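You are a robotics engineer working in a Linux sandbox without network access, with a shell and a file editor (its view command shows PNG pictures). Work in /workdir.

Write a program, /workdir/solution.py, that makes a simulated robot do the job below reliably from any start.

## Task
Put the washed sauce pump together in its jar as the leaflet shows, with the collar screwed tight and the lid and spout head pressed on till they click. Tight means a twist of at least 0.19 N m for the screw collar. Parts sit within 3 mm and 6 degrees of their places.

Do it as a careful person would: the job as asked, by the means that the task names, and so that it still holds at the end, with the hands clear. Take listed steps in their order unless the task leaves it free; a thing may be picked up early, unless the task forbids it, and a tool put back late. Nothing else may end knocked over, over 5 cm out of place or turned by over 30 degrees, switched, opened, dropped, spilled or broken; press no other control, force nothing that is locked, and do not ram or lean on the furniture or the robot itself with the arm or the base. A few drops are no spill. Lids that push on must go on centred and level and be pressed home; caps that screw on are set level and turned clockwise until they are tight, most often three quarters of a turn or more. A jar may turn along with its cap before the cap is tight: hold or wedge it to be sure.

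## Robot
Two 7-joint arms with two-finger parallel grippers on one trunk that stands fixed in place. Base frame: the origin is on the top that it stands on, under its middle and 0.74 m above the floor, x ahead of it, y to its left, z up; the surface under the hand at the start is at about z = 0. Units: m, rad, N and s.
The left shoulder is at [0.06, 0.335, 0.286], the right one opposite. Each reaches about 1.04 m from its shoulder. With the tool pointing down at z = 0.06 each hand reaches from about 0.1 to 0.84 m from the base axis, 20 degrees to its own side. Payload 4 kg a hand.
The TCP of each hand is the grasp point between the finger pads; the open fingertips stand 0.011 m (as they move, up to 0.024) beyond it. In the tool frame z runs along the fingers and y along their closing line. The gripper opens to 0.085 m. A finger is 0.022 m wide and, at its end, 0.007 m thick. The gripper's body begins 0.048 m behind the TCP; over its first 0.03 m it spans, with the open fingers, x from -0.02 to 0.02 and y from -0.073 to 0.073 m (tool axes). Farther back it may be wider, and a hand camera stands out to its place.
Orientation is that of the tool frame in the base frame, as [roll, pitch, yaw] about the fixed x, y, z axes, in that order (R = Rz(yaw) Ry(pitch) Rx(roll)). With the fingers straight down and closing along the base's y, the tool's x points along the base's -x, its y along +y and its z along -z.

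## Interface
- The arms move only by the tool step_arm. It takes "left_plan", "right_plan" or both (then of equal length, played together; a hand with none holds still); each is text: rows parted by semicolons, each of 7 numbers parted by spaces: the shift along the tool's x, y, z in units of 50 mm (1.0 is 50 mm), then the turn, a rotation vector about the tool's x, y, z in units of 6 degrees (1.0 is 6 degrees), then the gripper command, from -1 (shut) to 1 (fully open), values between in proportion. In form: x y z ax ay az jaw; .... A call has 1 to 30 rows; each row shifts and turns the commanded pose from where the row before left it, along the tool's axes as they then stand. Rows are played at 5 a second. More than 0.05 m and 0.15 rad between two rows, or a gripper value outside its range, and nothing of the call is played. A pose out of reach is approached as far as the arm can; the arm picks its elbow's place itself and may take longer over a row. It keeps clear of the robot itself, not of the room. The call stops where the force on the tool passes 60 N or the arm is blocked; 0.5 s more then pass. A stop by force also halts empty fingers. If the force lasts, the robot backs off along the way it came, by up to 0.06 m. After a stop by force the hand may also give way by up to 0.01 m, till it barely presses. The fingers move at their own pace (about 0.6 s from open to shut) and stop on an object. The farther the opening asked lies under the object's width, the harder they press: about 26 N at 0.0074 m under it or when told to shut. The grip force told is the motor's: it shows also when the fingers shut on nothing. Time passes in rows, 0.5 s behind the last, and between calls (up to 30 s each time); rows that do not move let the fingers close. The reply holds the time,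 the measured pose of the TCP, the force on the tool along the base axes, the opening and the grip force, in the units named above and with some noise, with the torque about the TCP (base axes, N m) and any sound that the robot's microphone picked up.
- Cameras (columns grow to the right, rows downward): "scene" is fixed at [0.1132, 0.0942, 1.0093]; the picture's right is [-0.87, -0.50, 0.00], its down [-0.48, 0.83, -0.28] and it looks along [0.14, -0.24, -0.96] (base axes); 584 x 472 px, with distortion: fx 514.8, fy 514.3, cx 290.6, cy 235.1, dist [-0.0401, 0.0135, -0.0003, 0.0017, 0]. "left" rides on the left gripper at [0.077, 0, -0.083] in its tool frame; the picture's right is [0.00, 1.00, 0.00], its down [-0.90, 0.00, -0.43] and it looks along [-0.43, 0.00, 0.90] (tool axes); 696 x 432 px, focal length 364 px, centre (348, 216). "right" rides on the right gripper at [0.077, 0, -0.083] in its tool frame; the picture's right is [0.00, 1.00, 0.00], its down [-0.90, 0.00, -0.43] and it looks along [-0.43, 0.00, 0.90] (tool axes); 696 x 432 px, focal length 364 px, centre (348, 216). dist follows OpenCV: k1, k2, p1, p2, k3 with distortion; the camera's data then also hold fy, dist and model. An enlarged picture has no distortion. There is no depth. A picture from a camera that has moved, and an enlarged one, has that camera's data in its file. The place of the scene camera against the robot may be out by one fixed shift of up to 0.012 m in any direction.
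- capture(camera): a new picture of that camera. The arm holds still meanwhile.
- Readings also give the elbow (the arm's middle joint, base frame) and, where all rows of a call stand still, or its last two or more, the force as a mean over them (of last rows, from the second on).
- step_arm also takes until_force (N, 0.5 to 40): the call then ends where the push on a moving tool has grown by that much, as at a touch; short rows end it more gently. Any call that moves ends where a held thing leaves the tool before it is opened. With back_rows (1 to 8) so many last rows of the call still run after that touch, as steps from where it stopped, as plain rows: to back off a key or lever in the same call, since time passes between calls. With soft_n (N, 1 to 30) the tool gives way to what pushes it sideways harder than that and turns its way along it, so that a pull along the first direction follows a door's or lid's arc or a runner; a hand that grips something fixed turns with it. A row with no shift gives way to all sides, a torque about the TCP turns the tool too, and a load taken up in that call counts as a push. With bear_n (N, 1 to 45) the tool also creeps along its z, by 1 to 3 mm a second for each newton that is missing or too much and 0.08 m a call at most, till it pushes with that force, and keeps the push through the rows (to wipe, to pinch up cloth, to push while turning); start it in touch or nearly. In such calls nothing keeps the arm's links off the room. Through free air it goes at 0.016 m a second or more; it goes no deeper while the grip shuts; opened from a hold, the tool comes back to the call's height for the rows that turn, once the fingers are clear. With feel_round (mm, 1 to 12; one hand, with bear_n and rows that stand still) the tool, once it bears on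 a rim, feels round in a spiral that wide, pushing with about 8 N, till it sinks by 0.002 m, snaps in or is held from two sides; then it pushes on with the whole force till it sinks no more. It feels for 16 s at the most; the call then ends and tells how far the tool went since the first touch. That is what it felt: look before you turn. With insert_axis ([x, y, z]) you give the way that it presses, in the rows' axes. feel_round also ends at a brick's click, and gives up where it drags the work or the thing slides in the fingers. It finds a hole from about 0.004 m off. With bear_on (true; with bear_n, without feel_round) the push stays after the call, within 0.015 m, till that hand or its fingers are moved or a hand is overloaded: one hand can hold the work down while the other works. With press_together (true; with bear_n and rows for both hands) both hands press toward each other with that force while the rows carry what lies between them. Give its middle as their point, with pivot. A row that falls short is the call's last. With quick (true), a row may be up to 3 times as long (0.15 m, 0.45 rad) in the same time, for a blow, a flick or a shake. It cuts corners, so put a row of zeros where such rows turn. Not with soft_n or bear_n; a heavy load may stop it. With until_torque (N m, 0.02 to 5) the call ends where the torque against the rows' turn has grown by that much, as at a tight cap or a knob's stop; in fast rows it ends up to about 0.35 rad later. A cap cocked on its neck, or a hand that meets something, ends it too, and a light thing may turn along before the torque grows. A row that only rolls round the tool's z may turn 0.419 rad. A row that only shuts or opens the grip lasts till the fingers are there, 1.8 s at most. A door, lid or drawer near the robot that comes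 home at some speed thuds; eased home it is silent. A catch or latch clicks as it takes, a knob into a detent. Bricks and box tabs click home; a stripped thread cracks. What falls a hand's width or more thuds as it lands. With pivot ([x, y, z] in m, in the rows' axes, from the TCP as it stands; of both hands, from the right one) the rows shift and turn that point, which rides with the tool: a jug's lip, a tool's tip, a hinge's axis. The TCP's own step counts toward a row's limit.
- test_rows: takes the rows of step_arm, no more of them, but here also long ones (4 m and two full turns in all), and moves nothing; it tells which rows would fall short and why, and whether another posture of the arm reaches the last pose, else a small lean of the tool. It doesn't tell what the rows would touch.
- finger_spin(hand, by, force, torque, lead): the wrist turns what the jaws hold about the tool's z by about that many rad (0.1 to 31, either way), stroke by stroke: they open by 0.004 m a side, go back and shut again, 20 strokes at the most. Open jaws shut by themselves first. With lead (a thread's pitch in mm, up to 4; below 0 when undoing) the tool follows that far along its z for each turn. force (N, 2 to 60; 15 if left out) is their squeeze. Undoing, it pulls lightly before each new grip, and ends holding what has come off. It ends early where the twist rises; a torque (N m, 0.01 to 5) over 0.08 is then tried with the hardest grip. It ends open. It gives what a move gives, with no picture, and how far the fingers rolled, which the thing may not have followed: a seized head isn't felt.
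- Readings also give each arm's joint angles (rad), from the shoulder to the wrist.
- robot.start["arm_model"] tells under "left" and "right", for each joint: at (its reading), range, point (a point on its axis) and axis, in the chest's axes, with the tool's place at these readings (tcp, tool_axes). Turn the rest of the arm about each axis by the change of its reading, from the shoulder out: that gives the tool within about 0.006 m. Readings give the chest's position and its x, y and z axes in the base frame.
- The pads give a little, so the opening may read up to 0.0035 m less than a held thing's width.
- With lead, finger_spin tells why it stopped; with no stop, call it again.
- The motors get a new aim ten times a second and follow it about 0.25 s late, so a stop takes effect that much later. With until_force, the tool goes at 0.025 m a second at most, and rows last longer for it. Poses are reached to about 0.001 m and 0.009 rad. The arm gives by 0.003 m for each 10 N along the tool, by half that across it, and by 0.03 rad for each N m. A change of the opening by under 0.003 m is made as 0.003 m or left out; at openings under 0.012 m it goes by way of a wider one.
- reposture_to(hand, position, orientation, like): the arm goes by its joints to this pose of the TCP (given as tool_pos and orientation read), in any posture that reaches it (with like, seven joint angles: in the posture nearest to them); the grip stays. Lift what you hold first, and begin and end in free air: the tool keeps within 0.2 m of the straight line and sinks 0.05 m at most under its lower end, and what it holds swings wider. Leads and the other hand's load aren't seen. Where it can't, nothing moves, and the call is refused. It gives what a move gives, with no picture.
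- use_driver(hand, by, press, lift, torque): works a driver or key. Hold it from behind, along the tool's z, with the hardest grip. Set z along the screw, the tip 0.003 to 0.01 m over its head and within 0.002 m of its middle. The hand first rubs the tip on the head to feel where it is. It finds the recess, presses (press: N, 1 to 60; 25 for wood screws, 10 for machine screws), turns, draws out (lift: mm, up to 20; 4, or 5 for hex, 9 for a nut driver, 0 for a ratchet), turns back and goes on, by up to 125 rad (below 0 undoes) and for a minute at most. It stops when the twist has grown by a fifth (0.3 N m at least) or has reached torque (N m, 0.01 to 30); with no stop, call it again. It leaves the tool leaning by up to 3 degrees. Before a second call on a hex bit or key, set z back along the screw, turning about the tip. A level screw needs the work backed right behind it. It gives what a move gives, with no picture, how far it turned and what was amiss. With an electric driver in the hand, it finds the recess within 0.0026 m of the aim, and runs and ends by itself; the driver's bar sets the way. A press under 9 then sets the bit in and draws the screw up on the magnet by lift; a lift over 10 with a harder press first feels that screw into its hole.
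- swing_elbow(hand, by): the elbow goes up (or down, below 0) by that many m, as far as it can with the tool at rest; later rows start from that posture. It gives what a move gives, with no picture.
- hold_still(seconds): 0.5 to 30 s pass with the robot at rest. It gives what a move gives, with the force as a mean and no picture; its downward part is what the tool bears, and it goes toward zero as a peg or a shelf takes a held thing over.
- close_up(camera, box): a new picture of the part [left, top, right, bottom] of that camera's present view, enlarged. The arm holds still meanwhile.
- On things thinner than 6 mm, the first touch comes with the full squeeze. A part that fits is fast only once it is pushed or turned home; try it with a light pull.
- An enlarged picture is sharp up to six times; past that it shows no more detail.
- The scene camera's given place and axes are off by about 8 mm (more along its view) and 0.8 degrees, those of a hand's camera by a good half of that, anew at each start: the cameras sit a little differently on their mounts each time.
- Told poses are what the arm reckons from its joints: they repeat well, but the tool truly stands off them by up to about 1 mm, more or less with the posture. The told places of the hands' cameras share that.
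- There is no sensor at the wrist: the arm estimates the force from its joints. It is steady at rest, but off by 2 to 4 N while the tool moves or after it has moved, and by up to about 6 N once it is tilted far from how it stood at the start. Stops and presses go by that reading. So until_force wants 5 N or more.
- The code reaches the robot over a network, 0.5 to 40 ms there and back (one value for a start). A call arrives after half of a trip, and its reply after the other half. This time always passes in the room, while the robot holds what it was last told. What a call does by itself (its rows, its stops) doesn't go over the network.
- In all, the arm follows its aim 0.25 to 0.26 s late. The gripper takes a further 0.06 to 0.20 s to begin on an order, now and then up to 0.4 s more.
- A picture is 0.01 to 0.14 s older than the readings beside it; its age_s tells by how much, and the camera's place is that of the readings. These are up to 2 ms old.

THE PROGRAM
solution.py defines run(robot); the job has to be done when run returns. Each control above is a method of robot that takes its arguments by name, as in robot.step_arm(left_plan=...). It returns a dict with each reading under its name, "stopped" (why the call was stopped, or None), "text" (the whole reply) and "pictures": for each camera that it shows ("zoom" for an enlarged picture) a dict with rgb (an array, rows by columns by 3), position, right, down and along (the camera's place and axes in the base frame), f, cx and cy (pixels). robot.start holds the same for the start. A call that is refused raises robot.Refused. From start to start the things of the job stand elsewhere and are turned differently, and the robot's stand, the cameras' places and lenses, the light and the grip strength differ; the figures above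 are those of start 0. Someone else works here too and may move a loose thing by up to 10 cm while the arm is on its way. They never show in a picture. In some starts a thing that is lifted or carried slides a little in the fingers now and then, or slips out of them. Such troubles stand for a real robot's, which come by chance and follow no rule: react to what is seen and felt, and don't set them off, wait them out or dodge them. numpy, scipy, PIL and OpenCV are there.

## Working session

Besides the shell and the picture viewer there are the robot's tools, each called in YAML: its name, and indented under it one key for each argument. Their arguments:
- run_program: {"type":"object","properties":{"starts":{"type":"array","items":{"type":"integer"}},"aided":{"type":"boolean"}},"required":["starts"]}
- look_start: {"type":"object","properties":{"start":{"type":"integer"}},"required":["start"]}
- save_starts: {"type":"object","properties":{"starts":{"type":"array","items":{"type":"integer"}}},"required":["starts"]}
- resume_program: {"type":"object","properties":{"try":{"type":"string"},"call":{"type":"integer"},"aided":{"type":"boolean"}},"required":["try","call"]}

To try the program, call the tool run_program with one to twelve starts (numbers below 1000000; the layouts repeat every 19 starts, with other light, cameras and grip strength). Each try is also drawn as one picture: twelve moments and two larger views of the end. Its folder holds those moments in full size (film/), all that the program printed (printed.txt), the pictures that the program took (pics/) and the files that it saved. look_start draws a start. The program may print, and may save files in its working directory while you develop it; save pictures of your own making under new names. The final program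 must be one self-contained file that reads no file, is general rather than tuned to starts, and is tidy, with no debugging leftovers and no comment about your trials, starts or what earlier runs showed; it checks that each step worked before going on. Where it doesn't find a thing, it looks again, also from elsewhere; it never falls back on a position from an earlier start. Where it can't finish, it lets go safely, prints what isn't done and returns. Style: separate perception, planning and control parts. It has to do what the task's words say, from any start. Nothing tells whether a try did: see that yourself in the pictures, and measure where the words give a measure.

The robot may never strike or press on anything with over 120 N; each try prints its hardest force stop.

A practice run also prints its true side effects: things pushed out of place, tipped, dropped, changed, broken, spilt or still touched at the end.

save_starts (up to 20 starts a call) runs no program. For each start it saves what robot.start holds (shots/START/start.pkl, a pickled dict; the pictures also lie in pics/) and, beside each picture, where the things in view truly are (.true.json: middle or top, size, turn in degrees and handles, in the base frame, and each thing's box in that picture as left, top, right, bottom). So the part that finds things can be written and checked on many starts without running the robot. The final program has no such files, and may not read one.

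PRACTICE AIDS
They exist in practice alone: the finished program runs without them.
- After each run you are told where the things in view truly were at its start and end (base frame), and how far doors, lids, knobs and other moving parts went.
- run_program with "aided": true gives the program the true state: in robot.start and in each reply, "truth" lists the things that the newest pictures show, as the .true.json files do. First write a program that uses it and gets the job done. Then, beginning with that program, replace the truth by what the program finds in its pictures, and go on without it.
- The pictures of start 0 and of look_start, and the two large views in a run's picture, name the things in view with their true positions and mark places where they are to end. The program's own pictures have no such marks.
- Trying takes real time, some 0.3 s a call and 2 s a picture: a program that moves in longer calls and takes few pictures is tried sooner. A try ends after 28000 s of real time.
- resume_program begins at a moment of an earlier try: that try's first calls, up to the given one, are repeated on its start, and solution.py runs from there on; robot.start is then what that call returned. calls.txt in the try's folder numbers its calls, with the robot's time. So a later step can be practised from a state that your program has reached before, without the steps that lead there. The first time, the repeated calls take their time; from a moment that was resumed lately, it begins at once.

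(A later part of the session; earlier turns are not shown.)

View /workdir/v/a.png

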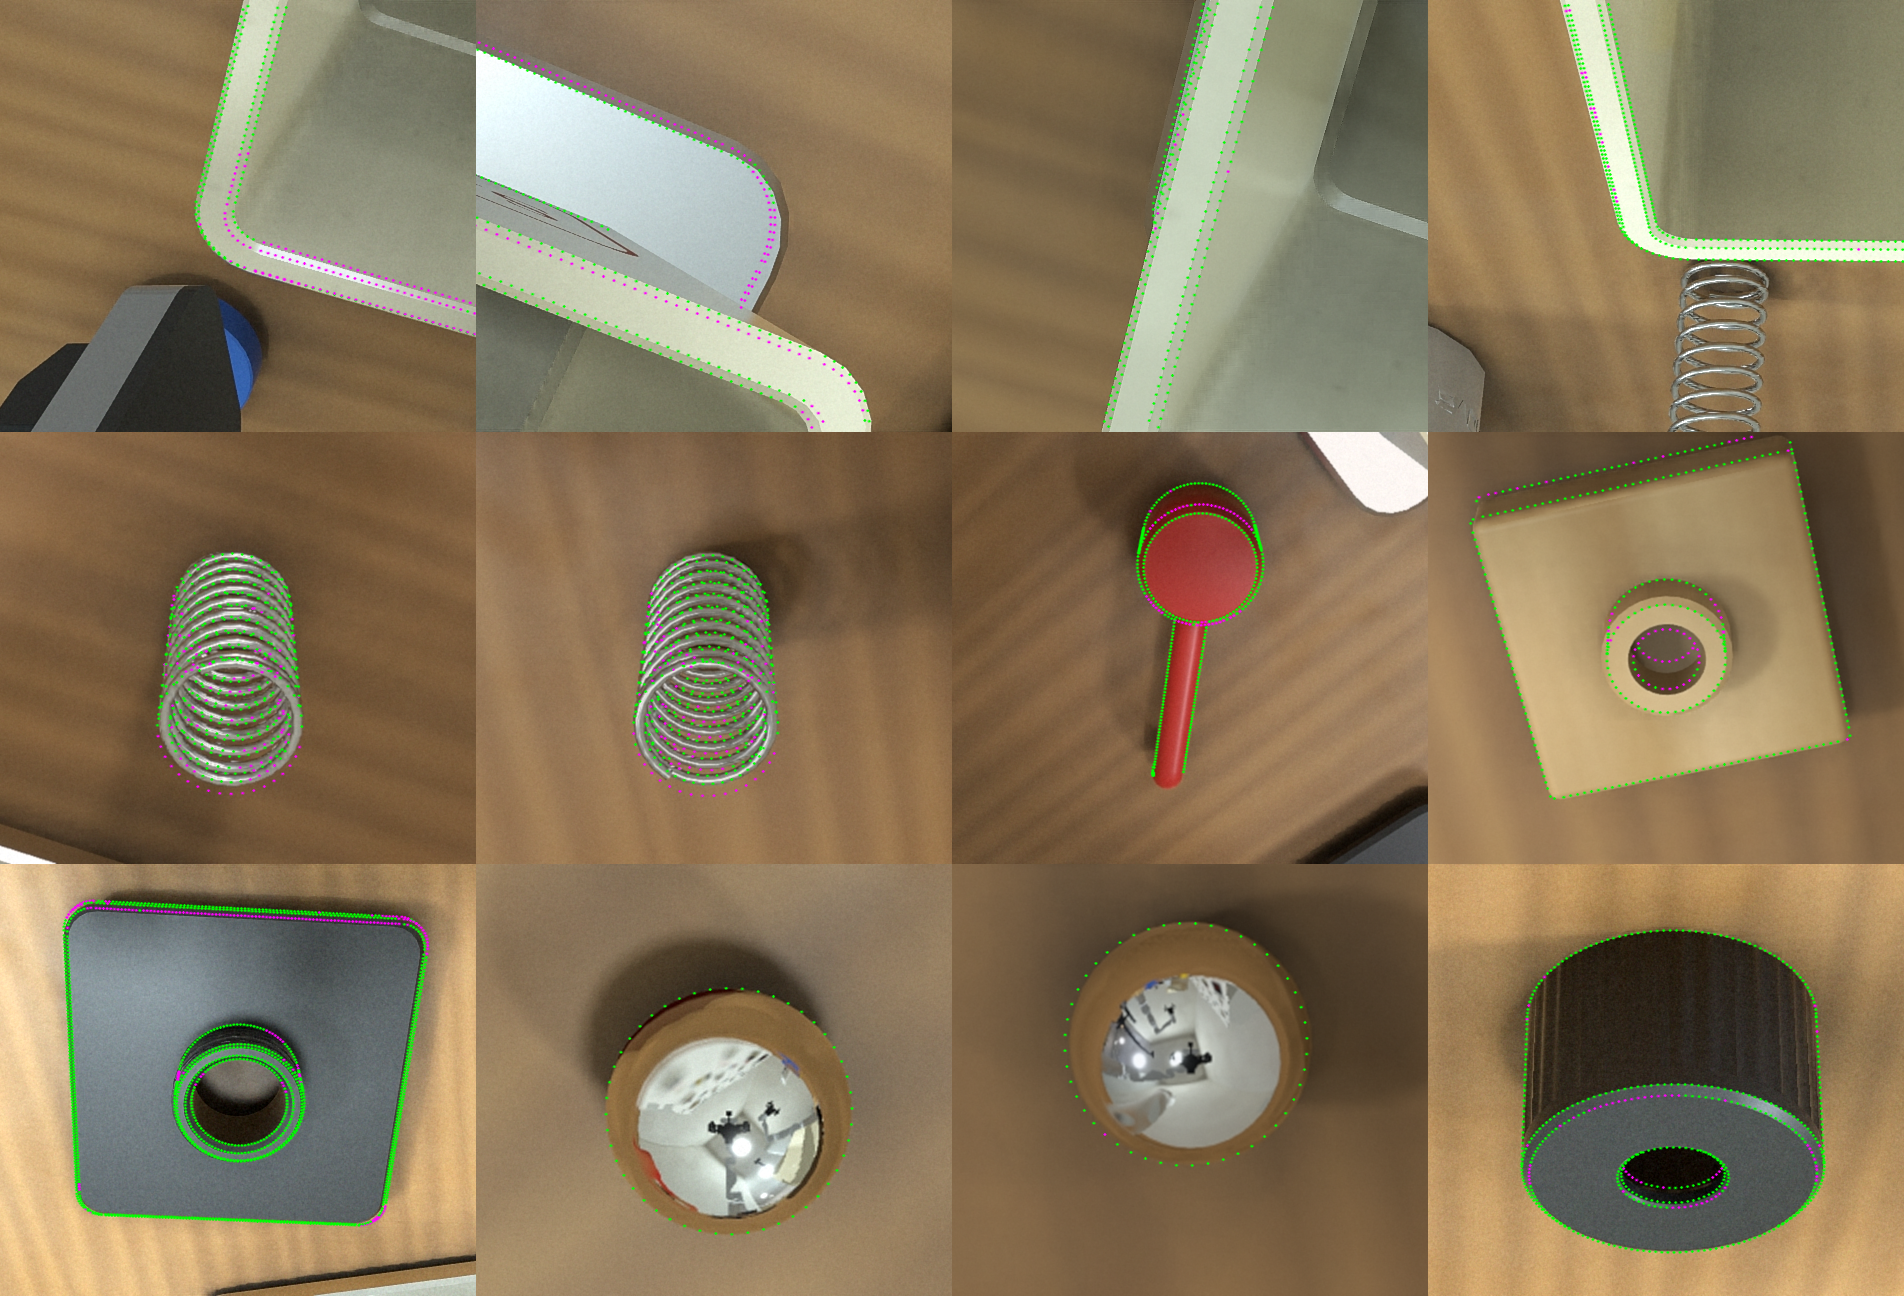

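```bash
cd /workdir && ls -la . src dev runs | head -120 && wc -l src/*.py dev/*.py
```

```text
.:
total 44
drwxr-xr-x  9 agent agent 4096 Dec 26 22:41 .
drwxr-xr-x 22 root  root  4096 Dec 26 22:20 ..
drwxr-xr-x  2 agent agent 4096 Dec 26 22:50 dev
drwxr-xr-x  2 agent agent 4096 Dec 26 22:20 pics
drwxr-xr-x 20 agent agent 4096 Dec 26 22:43 runs
drwxr-xr-x 21 agent agent 4096 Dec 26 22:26 shots
-rw-r--r--  1 agent agent 6990 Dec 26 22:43 solution.py
drwxr-xr-x  2 agent agent 4096 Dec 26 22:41 src
drwxr-xr-x  3 agent agent 4096 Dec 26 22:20 start0
drwxr-xr-x  2 agent agent 4096 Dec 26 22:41 v

dev:
total 80
drwxr-xr-x 2 agent agent 4096 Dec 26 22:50 .
drwxr-xr-x 9 agent agent 4096 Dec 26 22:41 ..
-rw-r--r-- 1 agent agent 3036 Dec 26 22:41 ba.py
-rw-r--r-- 1 agent agent 1486 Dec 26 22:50 cal.pkl
-rw-r--r-- 1 agent agent 1298 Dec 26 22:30 e1.py
-rw-r--r-- 1 agent agent 1853 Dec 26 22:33 e2.py
-rw-r--r-- 1 agent agent 1539 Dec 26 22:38 e3.py
-rw-r--r-- 1 agent agent 2392 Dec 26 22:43 e4.py
-rw-r--r-- 1 agent agent 4598 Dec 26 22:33 explib.py
-rw-r--r-- 1 agent agent  950 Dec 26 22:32 kin0.py
-rw-r--r-- 1 agent agent 1868 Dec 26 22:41 lib.py
-rw-r--r-- 1 agent agent  680 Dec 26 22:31 mont.py
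-rw-r--r-- 1 agent agent  705 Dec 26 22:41 t1.py
-rw-r--r-- 1 agent agent  442 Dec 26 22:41 t2.py
-rw-r--r-- 1 agent agent 1020 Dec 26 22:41 t3.py
-rw-r--r-- 1 agent agent  780 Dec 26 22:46 t4.py
-rw-r--r-- 1 agent agent 1630 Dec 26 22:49 t5.py
-rw-r--r-- 1 agent agent 1625 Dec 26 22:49 t6.py
-rw-r--r-- 1 agent agent  591 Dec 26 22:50 t7.py

runs:
total 80
drwxr-xr-x 20 agent agent 4096 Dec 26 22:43 .
drwxr-xr-x  9 agent agent 4096 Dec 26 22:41 ..
drwxr-xr-x  4 agent agent 4096 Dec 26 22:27 002_start3
drwxr-xr-x  4 agent agent 4096 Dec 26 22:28 003_start3
drwxr-xr-x  4 agent agent 4096 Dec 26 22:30 004_start3
drwxr-xr-x  4 agent agent 4096 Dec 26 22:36 005_start12
drwxr-xr-x  4 agent agent 4096 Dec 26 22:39 006_start12
drwxr-xr-x  4 agent agent 4096 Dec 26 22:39 006_start19
drwxr-xr-x  4 agent agent 4096 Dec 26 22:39 006_start20
drwxr-xr-x  4 agent agent 4096 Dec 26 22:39 006_start21
drwxr-xr-x  4 agent agent 4096 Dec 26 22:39 006_start22
drwxr-xr-x  4 agent agent 4096 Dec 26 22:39 006_start23
drwxr-xr-x  4 agent agent 4096 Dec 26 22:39 006_start24
drwxr-xr-x  4 agent agent 4096 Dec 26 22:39 006_start25
drwxr-xr-x  4 agent agent 4096 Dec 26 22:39 006_start26
drwxr-xr-x  4 agent agent 4096 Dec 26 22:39 006_start27
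drwxr-xr-x  4 agent agent 4096 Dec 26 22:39 006_start28
drwxr-xr-x  4 agent agent 4096 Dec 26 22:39 006_start29
drwxr-xr-x  4 agent agent 4096 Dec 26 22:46 007_start12
drwxr-xr-x  4 agent agent 4096 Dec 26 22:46 007_start3

src:
total 36
drwxr-xr-x 2 agent agent 4096 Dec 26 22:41 .
drwxr-xr-x 9 agent agent 4096 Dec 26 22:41 ..
-rw-r--r-- 1 agent agent  566 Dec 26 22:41 00_head.py
-rw-r--r-- 1 agent agent 2276 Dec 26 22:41 10_geometry.py
-rw-r--r-- 1 agent agent 7564 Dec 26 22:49 20_shapes.py
-rw-r--r-- 1 agent agent 1855 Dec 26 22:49 25_parts.py
-rw-r--r-- 1 agent agent 8162 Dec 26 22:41 30_edges.py
   19 src/00_head.py
   87 src/10_geometry.py
  154 src/20_shapes.py
   24 src/25_parts.py
  173 src/30_edges.py
   56 dev/ba.py
   22 dev/e1.py
   43 dev/e2.py
   29 dev/e3.py
   43 dev/e4.py
   84 dev/explib.py
   17 dev/kin0.py
   31 dev/lib.py
   14 dev/mont.py
   15 dev/t1.py
    8 dev/t2.py
   24 dev/t3.py
   20 dev/t4.py
   29 dev/t5.py
   25 dev/t6.py
    9 dev/t7.py
  926 total
```

```bash
cd /workdir && cat src/00_head.py src/10_geometry.py src/20_shapes.py src/25_parts.py
```

```text
"""Puts the sauce pump together in its jar, in the order of the leaflet.

The file has five parts: geometry, the shapes of the things, perception, planning and control.
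The job itself comes last. Units are m, rad and N, and poses are 4 x 4 matrices in the base frame.
"""
from dataclasses import dataclass, field
from functools import cached_property

import cv2
import numpy as np
from scipy.optimize import least_squares
from scipy.spatial.transform import Rotation

MM = 0.001


class Trouble(Exception):
    """A step did not work out; the message says why."""


# ======================================================================================
# Geometry
# ======================================================================================

def make_pose(position=(0, 0, 0), rotation=None):
    pose = np.eye(4)
    pose[:3, 3] = position
    if rotation is not None:
        pose[:3, :3] = rotation
    return pose


def turn(rotvec):
    return Rotation.from_rotvec(rotvec).as_matrix()


def rotvec_of(rotation):
    return Rotation.from_matrix(rotation).as_rotvec()


def upright(x, y, z=0.0, yaw=0.0):
    return make_pose((x, y, z), turn([0, 0, yaw]))


def inverse(pose):
    return make_pose(-pose[:3, :3].T @ pose[:3, 3], pose[:3, :3].T)


def transform(pose, points):
    return np.asarray(points) @ pose[:3, :3].T + pose[:3, 3]


def shifted(pose, shift):
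    return make_pose(pose[:3, 3] + shift, pose[:3, :3])


def raised(pose, height):
    return shifted(pose, np.array([0, 0, height]))


def displaced(pose, step, frame):
    """The pose after a shift (step[:3]) and a turn (step[3:]) in the given frame."""
    return frame @ make_pose(step[:3], turn(step[3:])) @ inverse(frame) @ pose


def blend(start, end, share):
    rotation = start[:3, :3] @ turn(share * rotvec_of(start[:3, :3].T @ end[:3, :3]))
    return make_pose((1 - share) * start[:3, 3] + share * end[:3, 3], rotation)


def distance(a, b):
    return float(np.linalg.norm(a[:3, 3] - b[:3, 3]))


def ground_distance(a, b):
    return float(np.linalg.norm(a[:2, 3] - b[:2, 3]))


def angle_between(a, b):
    return float(np.linalg.norm(rotvec_of(a[:3, :3].T @ b[:3, :3])))


def yaw_of(pose):
    return float(np.arctan2(pose[1, 0], pose[0, 0]))


def tilt_of(pose):
    return float(np.arccos(np.clip(pose[2, 2], -1, 1)))


def wrap(angle, period=2 * np.pi):
    return (angle + period / 2) % period - period / 2


def unit(vectors):
    return vectors / np.maximum(np.linalg.norm(vectors, axis=-1, keepdims=True), 1e-12)


def heading(yaw):
    return np.array([np.cos(yaw), np.sin(yaw), 0.0])


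def tool_pose(position, yaw, pitch=0.0):
    """Fingers down, the hand's camera looking towards yaw; pitch swings the fingers that way too."""
    return make_pose(position, turn([0, 0, yaw]) @ turn([0, -pitch, 0]) @ np.diag([-1.0, 1.0, -1.0]))


# ======================================================================================
# Shapes: what the things and the hands look like
# ======================================================================================

class Turned:
    """A solid swept round its z axis from a closed profile of (radius, height) in mm.

    With a core, the profile runs round a square of that half width, which gives a rounded square.
    The profile's corners are the edges that a camera sees, but for those listed as blank.
    """
    CELL = 0.1 * MM

    def __init__(self, profile, core=0.0, frame=None, blank=()):
        self.profile = np.array(profile, float) * MM
        self.core = core * MM
        self.frame = np.eye(4) if frame is None else frame
        self.corners = [c for i, c in enumerate(self.profile) if c[0] > 0 and i not in blank]
        self.floor = self.profile[:, 1].min() - 2 * self.CELL
        cells = np.rint((self.profile - [0, self.floor]) / self.CELL).astype(np.int32)
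        self.section = np.zeros(cells.max(axis=0)[::-1] + 3, np.uint8)
        cv2.fillPoly(self.section, [cells], 1)
        self.section = cv2.erode(self.section, np.ones((3, 3), np.uint8))

    def contains(self, points):
        local = transform(inverse(self.frame), points)
        radius = np.linalg.norm(np.maximum(np.abs(local[..., :2]) - self.core, 0), axis=-1)
        rows = np.clip((local[..., 2] - self.floor) / self.CELL + 0.5, 0, self.section.shape[0] - 1)
        columns = np.minimum(radius / self.CELL + 0.5, self.section.shape[1] - 1)
        return self.section[rows.astype(int), columns.astype(int)] > 0

    def loop(self, radius, height, spacing):
        """Points and tangents all round the solid at one point of its profile."""
        count = 4 * max(2, int(np.ceil(radius * np.pi / 2 / spacing)))
        angles = (np.arange(count) + 0.5) * 2 * np.pi / count
        outward = np.stack([np.cos(angles), np.sin(angles)], axis=1)
        points = radius * outward + self.core * np.sign(outward)
        if self.core:
            run = np.linspace(-self.core, self.core, int(2 * self.core / spacing) + 2)[1:-1, None]
            for side in np.array([[1, 0], [0, 1], [-1, 0], [0, -1]]):
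                points = np.vstack([points, side * (self.core + radius) + run * side[::-1]])
                outward = np.vstack([outward, np.tile(side, (len(run), 1))])
        tangents = np.stack([-outward[:, 1], outward[:, 0], np.zeros(len(points))], axis=1)
        return np.column_stack([points, np.full(len(points), height)]), tangents

    def sides(self, eye, spacing):
        """The straight outlines of the round walls, as seen from the eye."""
        lines = []
        for (r0, z0), (r1, z1) in zip(self.profile, self.profile[1:]):
            if not self.core and r0 == r1 > 0 and z1 - z0 > 2 * spacing and np.hypot(*eye[:2]) > 1.2 * r0:
                heights = np.arange(z0 + spacing / 2, z1, spacing)
                for sign in (-1, 1):
                    angle = np.arctan2(eye[1], eye[0]) + sign * np.arccos(r0 / np.hypot(*eye[:2]))
                    points = r0 * heading(angle) + np.outer(heights, [0, 0, 1])
                    lines.append((points, np.tile([0.0, 0.0, 1.0], (len(points), 1))))
        return lines

    def edges(self, eye, spacing):
        lines = [self.loop(r, z, spacing) for r, z in self.corners]
        lines += self.sides(transform(inverse(self.frame), eye), spacing)
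        return [(transform(self.frame, p), t @ self.frame[:3, :3].T) for p, t in lines]

    def surface(self, spacing):
        loops = []
        for a, b in zip(self.profile, np.roll(self.profile, -1, axis=0)):
            for radius, height in np.linspace(a, b, int(np.linalg.norm(b - a) / spacing) + 1, endpoint=False):
                if radius > 0:
                    loops.append(self.loop(radius, height, spacing)[0])
        return transform(self.frame, np.vstack(loops))


class Sphere(Turned):
    """A ball that rests on z = 0."""

    def __init__(self, radius):
        angles = np.linspace(0, np.pi, 25)
        super().__init__(radius * np.stack([np.sin(angles), 1 - np.cos(angles)], axis=1))
        self.radius = radius * MM

    def edges(self, eye, spacing):
        centre = np.array([0, 0, self.radius])
        sight = eye - centre
        sine = self.radius / np.linalg.norm(sight)
        first = unit(np.cross(sight, np.eye(3)[np.argmin(np.abs(sight))]))
        frame = make_pose(centre, np.column_stack([first, np.cross(unit(sight), first), unit(sight)]))
        points, tangents = self.loop(self.radius * np.sqrt(1 - sine ** 2), self.radius * sine, spacing)
        return [(transform(frame, points), tangents @ frame[:3, :3].T)]


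class Coil(Turned):
    """A right-handed spring of round wire; rises lists (turns, height in mm) along the wire."""

    def __init__(self, radius, wire, rises):
        self.turns, heights = np.array(rises, float).T
        top = heights[-1] + wire
        super().__init__([(radius - wire, 0), (radius + wire, 0), (radius + wire, top), (radius - wire, top)])
        self.radius, self.wire, self.heights = radius * MM, wire * MM, heights * MM

    def contains(self, points):
        share = np.arctan2(points[..., 1], points[..., 0]) / (2 * np.pi) % 1
        nearest = np.rint(np.interp(points[..., 2], self.heights, self.turns) - share) + share
        up = points[..., 2] - np.interp(nearest, self.turns, self.heights)
        return np.hypot(np.hypot(points[..., 0], points[..., 1]) - self.radius, up) < 0.8 * self.wire

    def edges(self, eye, spacing):
        turns = np.arange(0, self.turns[-1], 1.5 * spacing / (2 * np.pi * self.radius))
        angles = 2 * np.pi * turns
        line = np.column_stack([self.radius * np.cos(angles), self.radius * np.sin(angles),
                                np.interp(turns, self.turns, self.heights)])
        tangents = unit(np.gradient(line, axis=0))
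        across = self.wire * unit(np.cross(tangents, eye - line))
        return [(line + across, tangents), (line - across, tangents)]


class Box:
    """A box between two corners."""

    def __init__(self, low, high):
        self.low, self.high = np.minimum(low, high), np.maximum(low, high)

    def contains(self, points):
        return np.all((points > self.low) & (points < self.high), axis=-1)

    def gap(self, points):
        return np.linalg.norm(np.maximum(np.maximum(self.low - points, points - self.high), 0), axis=-1)


class Shape:
    """One or more solids in a common frame."""
    RAY_STEPS = np.cumsum(np.minimum(0.3 * MM * 1.15 ** np.arange(70), 2.5 * MM))

    def __init__(self, *solids):
        self.solids = solids

    def contains(self, points):
        return np.any([solid.contains(points) for solid in self.solids], axis=0)

    def hides(self, points, eye):
        """Which points lie behind this shape, as seen from the eye."""
        rays = points[:, None] + unit(eye - points)[:, None] * self.RAY_STEPS[:, None]
        return self.contains(rays).any(axis=1)

    def edges(self, eye, spacing):
        """Points and tangents of the edges that the eye sees."""
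        lines = [line for solid in self.solids for line in solid.edges(eye, spacing)]
        points, tangents = (np.vstack(part) for part in zip(*lines))
        seen = ~self.hides(points, eye)
        return points[seen], tangents[seen]

    @cached_property
    def surface(self):
        points = np.vstack([solid.surface(4 * MM) for solid in self.solids])
        return points[np.unique(np.rint(points / (3 * MM)), axis=0, return_index=True)[1]]


def lying_along(start, direction):
    """A frame at start (in mm) whose z axis runs in the given direction of the y-z plane."""
    return make_pose(np.array(start) * MM, turn([np.arctan2(-direction[0], direction[1]), 0, 0]))


SHAPES = dict(
    jar=Shape(Turned([(0, 0), (14, 0), (14, 8), (13, 9), (0, 9)], core=63),
              Turned([(5, 9), (10.5, 9), (10.5, 99.3), (9.8, 100), (5.7, 100), (4.7, 99)], core=49, blank=(0,))),
    lid=Shape(Turned([(0, 8), (9, 8), (10, 9), (10, 12.6), (8.6, 14), (0, 14)], core=51),
              Turned([(16.3, 8), (22, 8), (22, 14), (22, 33.2), (21.2, 34), (18.3, 34), (16.3, 32)], blank=(0, 1))),
    barrel=Shape(Turned([(0, 0), (13, 0), (16, 3), (16, 114), (20.8, 114), (20.8, 121.5), (20.3, 122), (14.7, 122), (12.7, 120), (12.7, 10), (0, 10)], blank=(9,))),
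    ball=Shape(Sphere(9)),
    plunger=Shape(Turned([(0, 0), (10.4, 0), (12.4, 2), (12.4, 16), (5.9, 16), (5.9, 94.3), (4.2, 96), (0, 96)])),
    bush=Shape(Turned([(8.6, 0), (11.4, 0), (12.4, 1), (12.4, 8), (20.4, 8), (20.4, 16.5), (19.9, 17), (6.8, 17), (6.3, 16.5), (6.3, 2.3)])),
    collar=Shape(Turned([(23, 0), (28, 0), (28, 34.6), (26.6, 36), (10.3, 36), (9.6, 35.3), (9.6, 32), (23, 32)])),
    ring=Shape(Turned([(8.6, 0), (13.4, 0), (13.9, 0.5), (13.9, 15.5), (13.4, 16), (8.6, 16), (6.7, 14), (6.7, 2)])),
    spout=Shape(Turned([(8.6, 0), (18, 0), (19, 1), (19, 29.5), (17, 32), (0, 32), (0, 20), (6, 20), (6, 2.5)]),
                Turned([(0, 0), (5.2, 0), (5.2, 60), (0, 60)], frame=lying_along((0, -18, 22), (-1, 0)), blank=(1, 2)),
                Turned([(0, 0), (5.2, 0), (5.2, 13), (0, 13)], frame=lying_along((0, -80.5, 20), (-0.45, -0.9)), blank=(1,))),
    spring=Shape(Coil(11, 1, [(0, 1), (1, 3), (9, 55), (10, 57)])),
    rest=Shape(Turned([(0,0),(1,0),(1,10),(0,10)],core=24),Turned([(5,10),(9,10),(9,20),(5,20)])),
)
```

```bash
cd /workdir && cat src/30_edges.py dev/lib.py dev/ba.py dev/explib.py
```

```text
# ======================================================================================
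# Perception
# ======================================================================================

class View:
    """A picture and the place of its camera, put right by the camera's calibration."""

    def __init__(self, picture, correction=None):
        self.rgb = np.asarray(picture["rgb"], np.float32)
        self.told = make_pose(picture["position"], np.column_stack([picture[k] for k in ("right", "down", "along")]))
        self.told[:3, :3] = Rotation.from_matrix(self.told[:3, :3]).as_matrix()
        self.pose = self.told if correction is None else self.told @ correction
        self.focal = picture["f"]
        self.centre = np.array([picture["cx"], picture["cy"]]) - 0.5
        self.size = np.array(self.rgb.shape[1::-1])
        self.screens = []

    @property
    def eye(self):
        return self.pose[:3, 3]

    def pixels(self, local):
        return local[..., :2] / np.maximum(local[..., 2:], 1e-3) * self.focal + self.centre

    def project(self, points):
        return self.pixels(transform(inverse(self.pose), points))

    def on_plane(self, pixels, height=0.0):
        """Where the rays through these pixels meet a level plane."""
        slopes = (np.asarray(pixels, float) - self.centre) / self.focal
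        rays = np.concatenate([slopes, np.ones_like(slopes[..., :1])], axis=-1) @ self.pose[:3, :3].T
        return self.eye + rays * (height - self.eye[2]) / np.minimum(rays[..., 2:], -1e-3)

    def shows(self, points, border=3):
        """Which points lie in the picture and behind none of its screens, a list of (shape, pose)."""
        pixels = self.project(points)
        seen = np.all((pixels > border) & (pixels < self.size - 1 - border), axis=-1)
        for shape, pose in self.screens:
            to_shape = inverse(pose)
            seen[seen] = ~shape.hides(transform(to_shape, points[seen]), transform(to_shape, self.eye))
        return seen

    def pixel_size(self, point):
        return np.linalg.norm(point - self.eye) / self.focal

    @cached_property
    def tensor(self):
        """Products (xx, xy, yy) of the picture's gradients, in units of its grain."""
        image = cv2.GaussianBlur(np.log(self.rgb + 25), (0, 0), 0.9)
        gx, gy = (cv2.Scharr(image, cv2.CV_32F, *order) / 32 for order in ((1, 0), (0, 1)))
        tensor = np.dstack([(gx * gx).sum(axis=2), (gx * gy).sum(axis=2), (gy * gy).sum(axis=2)])
        grain = np.median(tensor[..., 0] + tensor[..., 2])
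        return tensor / np.float32(np.clip(grain, 0.003 ** 2, 0.012 ** 2))

    def directions(self, blur):
        """A map of the edges' directions, as doubled angles, spread over blur pixels."""
        xx, xy, yy = np.moveaxis(self.tensor, 2, 0)
        doubled = np.dstack([xx - yy, 2 * xy]) / (xx + yy + EDGE_LEVEL ** 2)[..., None]
        return cv2.GaussianBlur(doubled, (0, 0), blur)


EDGE_LEVEL = 4.0        # an edge of this many grains counts half


def sample(image, pixels):
    pixels = pixels.astype(np.float32)
    return cv2.remap(image, pixels[..., 0], pixels[..., 1], cv2.INTER_LINEAR)


def visible_edges(shape, pose, view, spacing):
    """The shape's edges that the view shows: points in its own frame and normals in the picture."""
    points, tangents = shape.edges(transform(inverse(pose), view.eye), spacing)
    seen = view.shows(transform(pose, points))
    points, tangents = points[seen], tangents[seen]
    along = unit(view.project(transform(pose, points + 1e-4 * tangents)) - view.project(transform(pose, points)))
    return points, along[:, ::-1] * [1, -1]


@dataclass
class Matches:
    """Edge points of a shape and the edges of a picture that lie next to them."""
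    view: View
    points: np.ndarray
    normals: np.ndarray
    pixels: np.ndarray
    weights: np.ndarray

    def misses(self, camera_from_shape):
        """How far each point is from its edge, in m at the point."""
        local = transform(camera_from_shape, self.points)
        return ((self.view.pixels(local) - self.pixels) * self.normals).sum(axis=1) * local[:, 2] / self.view.focal


def match_edges(shape, pose, view, reach, spacing=1.2 * MM):
    """Looks across each visible edge point, reach metres either way, for the picture's nearest clear edge."""
    points, normals = visible_edges(shape, pose, view, spacing)
    if len(points) == 0:
        return Matches(view, points, normals, normals, np.zeros(0))
    span = max(reach / view.pixel_size(pose[:3, 3]), 1.5)
    offsets = np.arange(-np.ceil(span) - 1, np.ceil(span) + 2)
    start = view.project(transform(pose, points))
    xx, xy, yy = np.moveaxis(sample(view.tensor, start[:, None] + offsets[:, None] * normals[:, None]), 2, 0)
    nx, ny = normals[:, :1], normals[:, 1:]
    energy = np.maximum(xx * nx * nx + 2 * xy * nx * ny + yy * ny * ny, 0)
    strength = np.sqrt(energy)
    before, middle, after = strength[:, :-2], strength[:, 1:-1], strength[:, 2:]
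    clear = (energy / (xx + yy + 1e-6)) ** 4 * energy / (energy + EDGE_LEVEL ** 2)
    merit = clear[:, 1:-1] * ((middle > before) & (middle >= after))
    rows = np.arange(len(points))
    best = np.argmax(merit * np.exp(-0.5 * (offsets[1:-1] / (0.7 * span)) ** 2), axis=1)
    b, m, a = before[rows, best], middle[rows, best], after[rows, best]
    offset = offsets[1:-1][best] + np.clip(0.5 * (a - b) / np.maximum(2 * m - a - b, 1e-6), -0.5, 0.5)
    return Matches(view, points, normals, start + offset[:, None] * normals, merit[rows, best])


def robust(misses, weights, scale):
    """Residuals whose squares grow slowly beyond the scale, so that stray edges count for little."""
    return np.sign(misses) * np.sqrt(weights * np.log1p((misses / scale) ** 2))


@dataclass
class Fit:
    """Where a shape was found, and the share of its visible edges that the picture bears out."""
    pose: np.ndarray
    support: float
    count: int


def support_of(shape, pose, view):
    tolerance = max(0.4 * MM, 1.2 * view.pixel_size(pose[:3, 3]))
    found = match_edges(shape, pose, view, tolerance)
    close = np.abs(found.misses(inverse(view.pose) @ pose)) < tolerance
    return Fit(pose, float((found.weights * close).sum() / max(len(close), 10)), len(close))


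def refine(shape, pose, view, frame, spread, reaches=(2 * MM, 1 * MM, 0.5 * MM, 0.3 * MM)):
    """Moves the shape onto the picture's edges. Spread tells how free each shift and turn in the frame is."""
    spread, step, to_camera = np.asarray(spread, float), np.zeros(6), inverse(view.pose)
    for reach in reaches:
        found = match_edges(shape, displaced(pose, step * spread, frame), view, reach)
        if found.weights.sum() < 5:
            break
        weights = found.weights * 40 / found.weights.sum()

        def residuals(values):
            misses = found.misses(to_camera @ displaced(pose, values * spread, frame))
            return np.concatenate([robust(misses, weights, reach / 2), values])

        step = least_squares(residuals, step, max_nfev=8, diff_step=None, x_scale=1.0).x
    return support_of(shape, displaced(pose, step * spread, frame), view)


def search(shape, pose, view, shifts, blur):
    """Tries the shape at each of the shifts; returns the best score and its pose. Blur is in m."""
    pixel = view.pixel_size(pose[:3, 3])
    points, normals = visible_edges(shape, pose, view, 2.5 * MM)
    if len(points) < 10:
        return 0.0, pose
    blur = round(max(blur / pixel, 0.8), 1)
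    doubled = np.stack([normals[:, 0] ** 2 - normals[:, 1] ** 2, 2 * normals[:, 0] * normals[:, 1]], axis=1)
    pixels = view.project(transform(pose, points) + shifts[:, None])
    scores = (sample(view.directions(blur), pixels) * doubled).sum(axis=2).mean(axis=1)
    return float(scores.max()), shifted(pose, shifts[np.argmax(scores)])


def grid(first, second, reach, step):
    """Shifts along two directions, as far as reach."""
    run = np.arange(-np.ceil(reach / step), np.ceil(reach / step) + 1) * step
    a, b = (values.ravel() for values in np.meshgrid(run, run))
    near = np.hypot(a, b) <= reach + step
    return np.outer(a[near], first) + np.outer(b[near], second)

import glob,pickle,sys,time,json,os
_src=''.join(open(f).read() for f in sorted(glob.glob('/workdir/src/*.py')))
exec(compile(_src,'all','exec'))
np.set_printoptions(precision=4, suppress=True, linewidth=200)
NAMES={'sauce jar':'jar','pump barrel':'barrel','valve ball':'ball','pump spring':'spring','pump plunger':'plunger','guide bush':'bush','portion ring':'ring','jar lid':'lid','screw collar':'collar','spout head':'spout','ball rest':'rest','leaflet':'leaflet'}
def true_pose(t):
    n=NAMES[t['name']]; c=np.array(t['centre'],float); yaw=np.radians(t['yaw'])
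    P=upright(c[0],c[1],0,yaw)
    if n=='spout': P=P@upright(0,0.036)
    return P
def load(s,run='006'):
    T,recs=pickle.load(open(glob.glob(f'/workdir/runs/{run}_start{s}/recs.pkl')[0],'rb'))
    for r in recs: r['rgb']=cv2.imdecode(r['rgb'],1)
    return {NAMES[k]:true_pose(v) for k,v in T.items()},recs
def loadpic(f):
    p=json.load(open(f[:-4]+'.json')); p['rgb']=cv2.imread(f)[...,::-1].copy(); return p
def draw(view,items,scale=1,gain=1.0,spacing=1.2e-3):
    im=np.clip(view.rgb[...,::-1]*gain,0,255).astype(np.uint8).copy()
    if scale!=1: im=cv2.resize(im,None,fx=scale,fy=scale,interpolation=cv2.INTER_CUBIC)
    for shape,pose in items:
        m=match_edges(shape,pose,view,0.4e-3,spacing)
        if not len(m.points): continue
        px=(view.project(transform(pose,m.points))+0.5)*scale-0.5
        for p,w in zip(px,m.weights):
            cv2.circle(im,tuple(np.rint(p*16).astype(int)),12,(0,255,0) if w>0.4 else (255,0,255),-1,cv2.LINE_AA,4)
    return im
def tile(ims,cols):
    ims=list(ims); H=max(i.shape[0] for i in ims);W=max(i.shape[1] for i in ims)
    ims=[cv2.copyMakeBorder(i,0,H-i.shape[0],0,W-i.shape[1],0) for i in ims]
    while len(ims)%cols: ims.append(np.zeros_like(ims[0]))
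    return np.vstack([np.hstack(ims[i:i+cols]) for i in range(0,len(ims),cols)])
from lib import *
a=0.4458
MOUNT0=make_pose([0.077,0,-0.083],np.column_stack([[0,1,0],[-np.cos(a),0,-np.sin(a)],[-np.sin(a),0,np.cos(a)]]))
def calib(views,S,P0,reaches=(3e-3,2e-3,1e-3,.6e-3,.4e-3),verbose=False):
    """views with .told; returns correction, pose"""
    spread=np.array([.005,.005,.005,.008,.008,.008,.02,.02,.0005,.002,.002,.1])
    def un(x):
        x=x*spread
        return make_pose(x[:3],turn(x[3:6])),displaced(P0,x[6:],P0)
    ms=[]
    for v in views:
        v.pose=v.told
        sc,P=search(S,P0,v,grid([1,0,0],[0,1,0],0.015,0.001),0.001)
        f=refine(S,P,v,P,[.02,.02,.01,.01,.01,.1],(3e-3,2e-3,1e-3))
        ms.append(match_edges(S,f.pose,v,1e-3,2.5e-3))
    x=np.zeros(12)
    for k,reach in enumerate((10e-3,)+reaches):
        C,P=un(x)
        if k:
            for v in views: v.pose=v.told@C
            ms=[match_edges(S,P,v,reach,2.5e-3) for v in views]
        def res(x):
            C,P=un(x)
            return np.concatenate([robust(m.misses(inverse(m.view.told@C)@P),m.weights*40/m.weights.sum(),reach/2) for m in ms]+[x])
        x=least_squares(res,x,max_nfev=10).x
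    C,P=un(x)
    for v in views: v.pose=v.told@C
    return C,P,x*spread
def profile_map(items,core,rs,zs,shape=None):
    """items: (view,pose)."""
    acc=np.zeros((len(zs),len(rs)));cnt=np.zeros_like(acc)+1e-6
    ang=np.linspace(0,2*np.pi,96,endpoint=False)
    if core:
        o=np.repeat(np.array([[1,0],[0,1],[-1,0],[0,-1.]]),24,0); base=o*core+o[:,::-1]*np.tile(np.linspace(-core,core,24),4)[:,None]
    else: o=np.c_[np.cos(ang),np.sin(ang)]; base=o*0
    t=np.c_[-o[:,1],o[:,0],0*ang]
    for v,P in items:
        for i,z in enumerate(zs):
            pts=np.concatenate([base[None]+rs[:,None,None]*o[None],np.full((len(rs),96,1),z)],2)
            W=transform(P,pts); px=v.project(W); al=unit(v.project(transform(P,pts+1e-4*t))-px); n=al[...,::-1]*[1,-1]
            T=sample(v.tensor,px); e=np.maximum(T[...,0]*n[...,0]**2+2*T[...,1]*n[...,0]*n[...,1]+T[...,2]*n[...,1]**2,0)
            ok=np.all((px>2)&(px<v.size-3),-1)
            acc[i]+=(np.log1p(e/4)*(e/(T[...,0]+T[...,2]+1e-6))**4*ok).sum(1);cnt[i]+=ok.sum(1)
    return acc/cnt
def show_map(M,rs,zs,off=0,k=5,prof=()):
    im=cv2.applyColorMap(np.clip((M/M.max())**1.3*255,0,255).astype(np.uint8),cv2.COLORMAP_INFERNO)
    im=cv2.resize(im,None,fx=k,fy=k,interpolation=cv2.INTER_CUBIC)[::-1].copy()
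    X=lambda r:int(((r-rs[0])/(rs[1]-rs[0])+.5)*k); Y=lambda z:im.shape[0]-int(((z-zs[0])/(zs[1]-zs[0])+.5)*k)
    for r in range(int(np.ceil(rs[0]*1e3)),int(rs[-1]*1e3)+1):
        cv2.line(im,(X(r/1e3),0),(X(r/1e3),im.shape[0]),(90,90,90),1)
        if r%2==0: cv2.putText(im,str(r+off),(X(r/1e3)-8,12),0,.4,(255,255,255))
    for z in range(int(np.ceil(zs[0]*1e3)),int(zs[-1]*1e3)+1):
        cv2.line(im,(0,Y(z/1e3)),(im.shape[1],Y(z/1e3)),(90,90,90),1)
        if z%2==0: cv2.putText(im,str(z),(0,Y(z/1e3)+4),0,.4,(255,255,255))
    for p in prof: cv2.polylines(im,[np.array([[X(r),Y(z)] for r,z in p])],True,(255,255,0),1)
    return im
import numpy as np, cv2, time, pickle
from scipy.spatial.transform import Rotation as Rot
np.set_printoptions(precision=4, suppress=True, linewidth=200)
D = np.diag([-1.,1,-1])
def ori(yaw, pitch=0.):
    return Rot.from_euler('z',yaw).as_matrix()@Rot.from_euler('y',-pitch).as_matrix()@D
LOG=open('log.txt','w')
def log(*a):
    print(*a,file=LOG,flush=True)
class Arm:
    def __init__(s, robot, h):
        s.robot=robot; s.h=h; s.take(robot.start); s.sync(); s.jaw=1.
    def take(s,r):
        s.r=r
        s.p=np.array(r[s.h+'_tool_pos']); s.R=Rot.from_euler('xyz', r[s.h+'_orientation']).as_matrix()
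        s.f=np.array(r[s.h+'_force']); s.t=np.array(r[s.h+'_ft_torque']); s.q=np.array(r[s.h+'_joint angles']); s.w=r[s.h+'_opening']; s.g=r[s.h+'_grasp_force']
        return r
    def sync(s): s.cp=s.p.copy(); s.cR=s.R.copy()
    def rows(s,p1,R1,jaw,step=0.04,still=0):
        p0,R0=s.cp,s.cR
        rv = Rot.from_matrix(R0.T@R1).as_rotvec()
        n = int(max(1,np.ceil(np.linalg.norm(p1-p0)/step), np.ceil(np.linalg.norm(rv)/0.13)))
        out=[]; R=R0
        for i in range(n):
            d = R.T@(p1-p0)/n/0.05
            a = rv/n/np.radians(6)
            out.append(' '.join('%.5f'%v for v in [*d,*a,jaw]))
            R = R@Rot.from_rotvec(rv/n).as_matrix()
        out+=['0 0 0 0 0 0 %.4f'%jaw]*still
        return '; '.join(out)
    def go(s,p=None,R=None,jaw=None,step=0.04,still=0,tag='',**kw):
        p=s.cp if p is None else np.array(p,float); R=s.cR if R is None else R
        if jaw is not None: s.jaw=jaw
        t0=time.time()
        r=s.take(s.robot.step_arm(**{s.h+'_plan':s.rows(p,R,s.jaw,step,still)},**kw))
        s.cp,s.cR=p.copy(),R.copy()
        s.show(tag,t0)
        if r['stopped'] or kw: s.sync()
        return r
    def show(s,tag,t0):
        r=s.r
        extra=[l for l in r['text'].split('\n') if not l.startswith(('left_','right_','chest','time','left joints','right joints'))]
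        log(tag,s.h,'t',r['time'],'p',s.p,'err mm',np.round((s.p-s.cp)*1e3,1),'mrad',np.round(Rot.from_matrix(s.R@s.cR.T).as_rotvec()*1e3),'F',s.f,'T',s.t,'w',s.w,s.g,'rt %.1f'%(time.time()-t0),r['stopped'] or '',extra or '')
    def repo(s,p,R,like=None):
        t0=time.time()
        kw={} if like is None else dict(like=list(map(float,like)))
        s.take(s.robot.reposture_to(hand=s.h,position=list(map(float,p)),orientation=list(map(float,Rot.from_matrix(R).as_euler('xyz'))),**kw))
        s.cp,s.cR=np.array(p,float),R.copy(); s.show('repo',t0); log('   q',s.q)
    def hold(s,t=0.5):
        t0=time.time(); s.take(s.robot.hold_still(seconds=t)); s.show('hold',t0)
    def cam(s):
        pos=s.p+s.R@np.array([0.077,0,-0.083]); a=0.4458
        return dict(position=pos,right=s.R[:,1],down=s.R@np.array([-np.cos(a),0,-np.sin(a)]),along=s.R@np.array([-np.sin(a),0,np.cos(a)]),f=s.robot.start['pictures'][s.h]['f'],cx=348,cy=216)
    def zoom(s,P,rad):
        u,v,d=proj(s.cam(),P); k=rad*s.cam()['f']/d
        t0=time.time()
        r=s.robot.close_up(camera=s.h,box=[int(u-k),int(v-k),int(u+k),int(v+k)])
        log('zoom',r['text'],'rt %.1f'%(time.time()-t0))
        return r
def proj(pic,P):
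    d=np.array(P)-pic['position']
    z=d@pic['along']
    return pic['cx']+pic['f']*(d@pic['right'])/z, pic['cy']+pic['f']*(d@pic['down'])/z, z
def truth(r):
    t=r['truth']
    if isinstance(t,dict):
        t=t.get('things',t)
    return {x['name']:x for x in t}
SG={'left':np.array([-1,1,1,1,1,1,1]),'right':np.array([1,1,-1,1,-1,1,-1])}
def ik(h,p,R):
    S=np.array([0.06,0.3354*(1 if h=='left' else -1),0.2859]); L1,L2=0.4207,0.3144
    d=np.array(p)-0.3095*R[:,2]-S; n=np.linalg.norm(d); phi=np.arctan2(d[1],d[0])
    q4=np.arccos(np.clip((n*n-L1*L1-L2*L2)/(2*L1*L2),-1,1))
    q2=np.arctan2(np.hypot(d[0],d[1]),d[2])-np.arctan2(L2*np.sin(q4),L1+L2*np.cos(q4))
    M=Rot.from_euler('ZY',[phi,q2+q4]).as_matrix().T@R@np.diag([-1,-1,1])
    a,b,c=Rot.from_matrix(M).as_euler('ZYZ')
    if abs(a)>np.pi/2: a,b,c=a-np.sign(a)*np.pi,-b,c-np.sign(c)*np.pi
    return np.array([phi,q2,0,q4,a,b,c])*SG[h]
def tip(w): return 0.011+np.sqrt(0.05715**2-(w/2-0.0054)**2)-0.0435
def jaw(w): return 2*w/0.085-1
def R2(A,p,R): A.repo(p,R,ik(A.h,p,R))
def PARK(A): R2(A,[0.33,0.42*(1 if A.h=='left' else -1),0.36],ori(np.pi/2*(1 if A.h=='right' else -1)))
# width, height of the fingertips over the table
GR={'pump barrel':(0.041,0.104),'valve ball':(0.018,0.002),'pump spring':(0.024,0.043),'pump plunger':(0.012,0.078),'guide bush':(0.04,0.005),'portion ring':(0.027,0.003),'jar lid':(0.045,0.018),'screw collar':(0.056,0.012),'spout head':(0.038,0.012)}
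```

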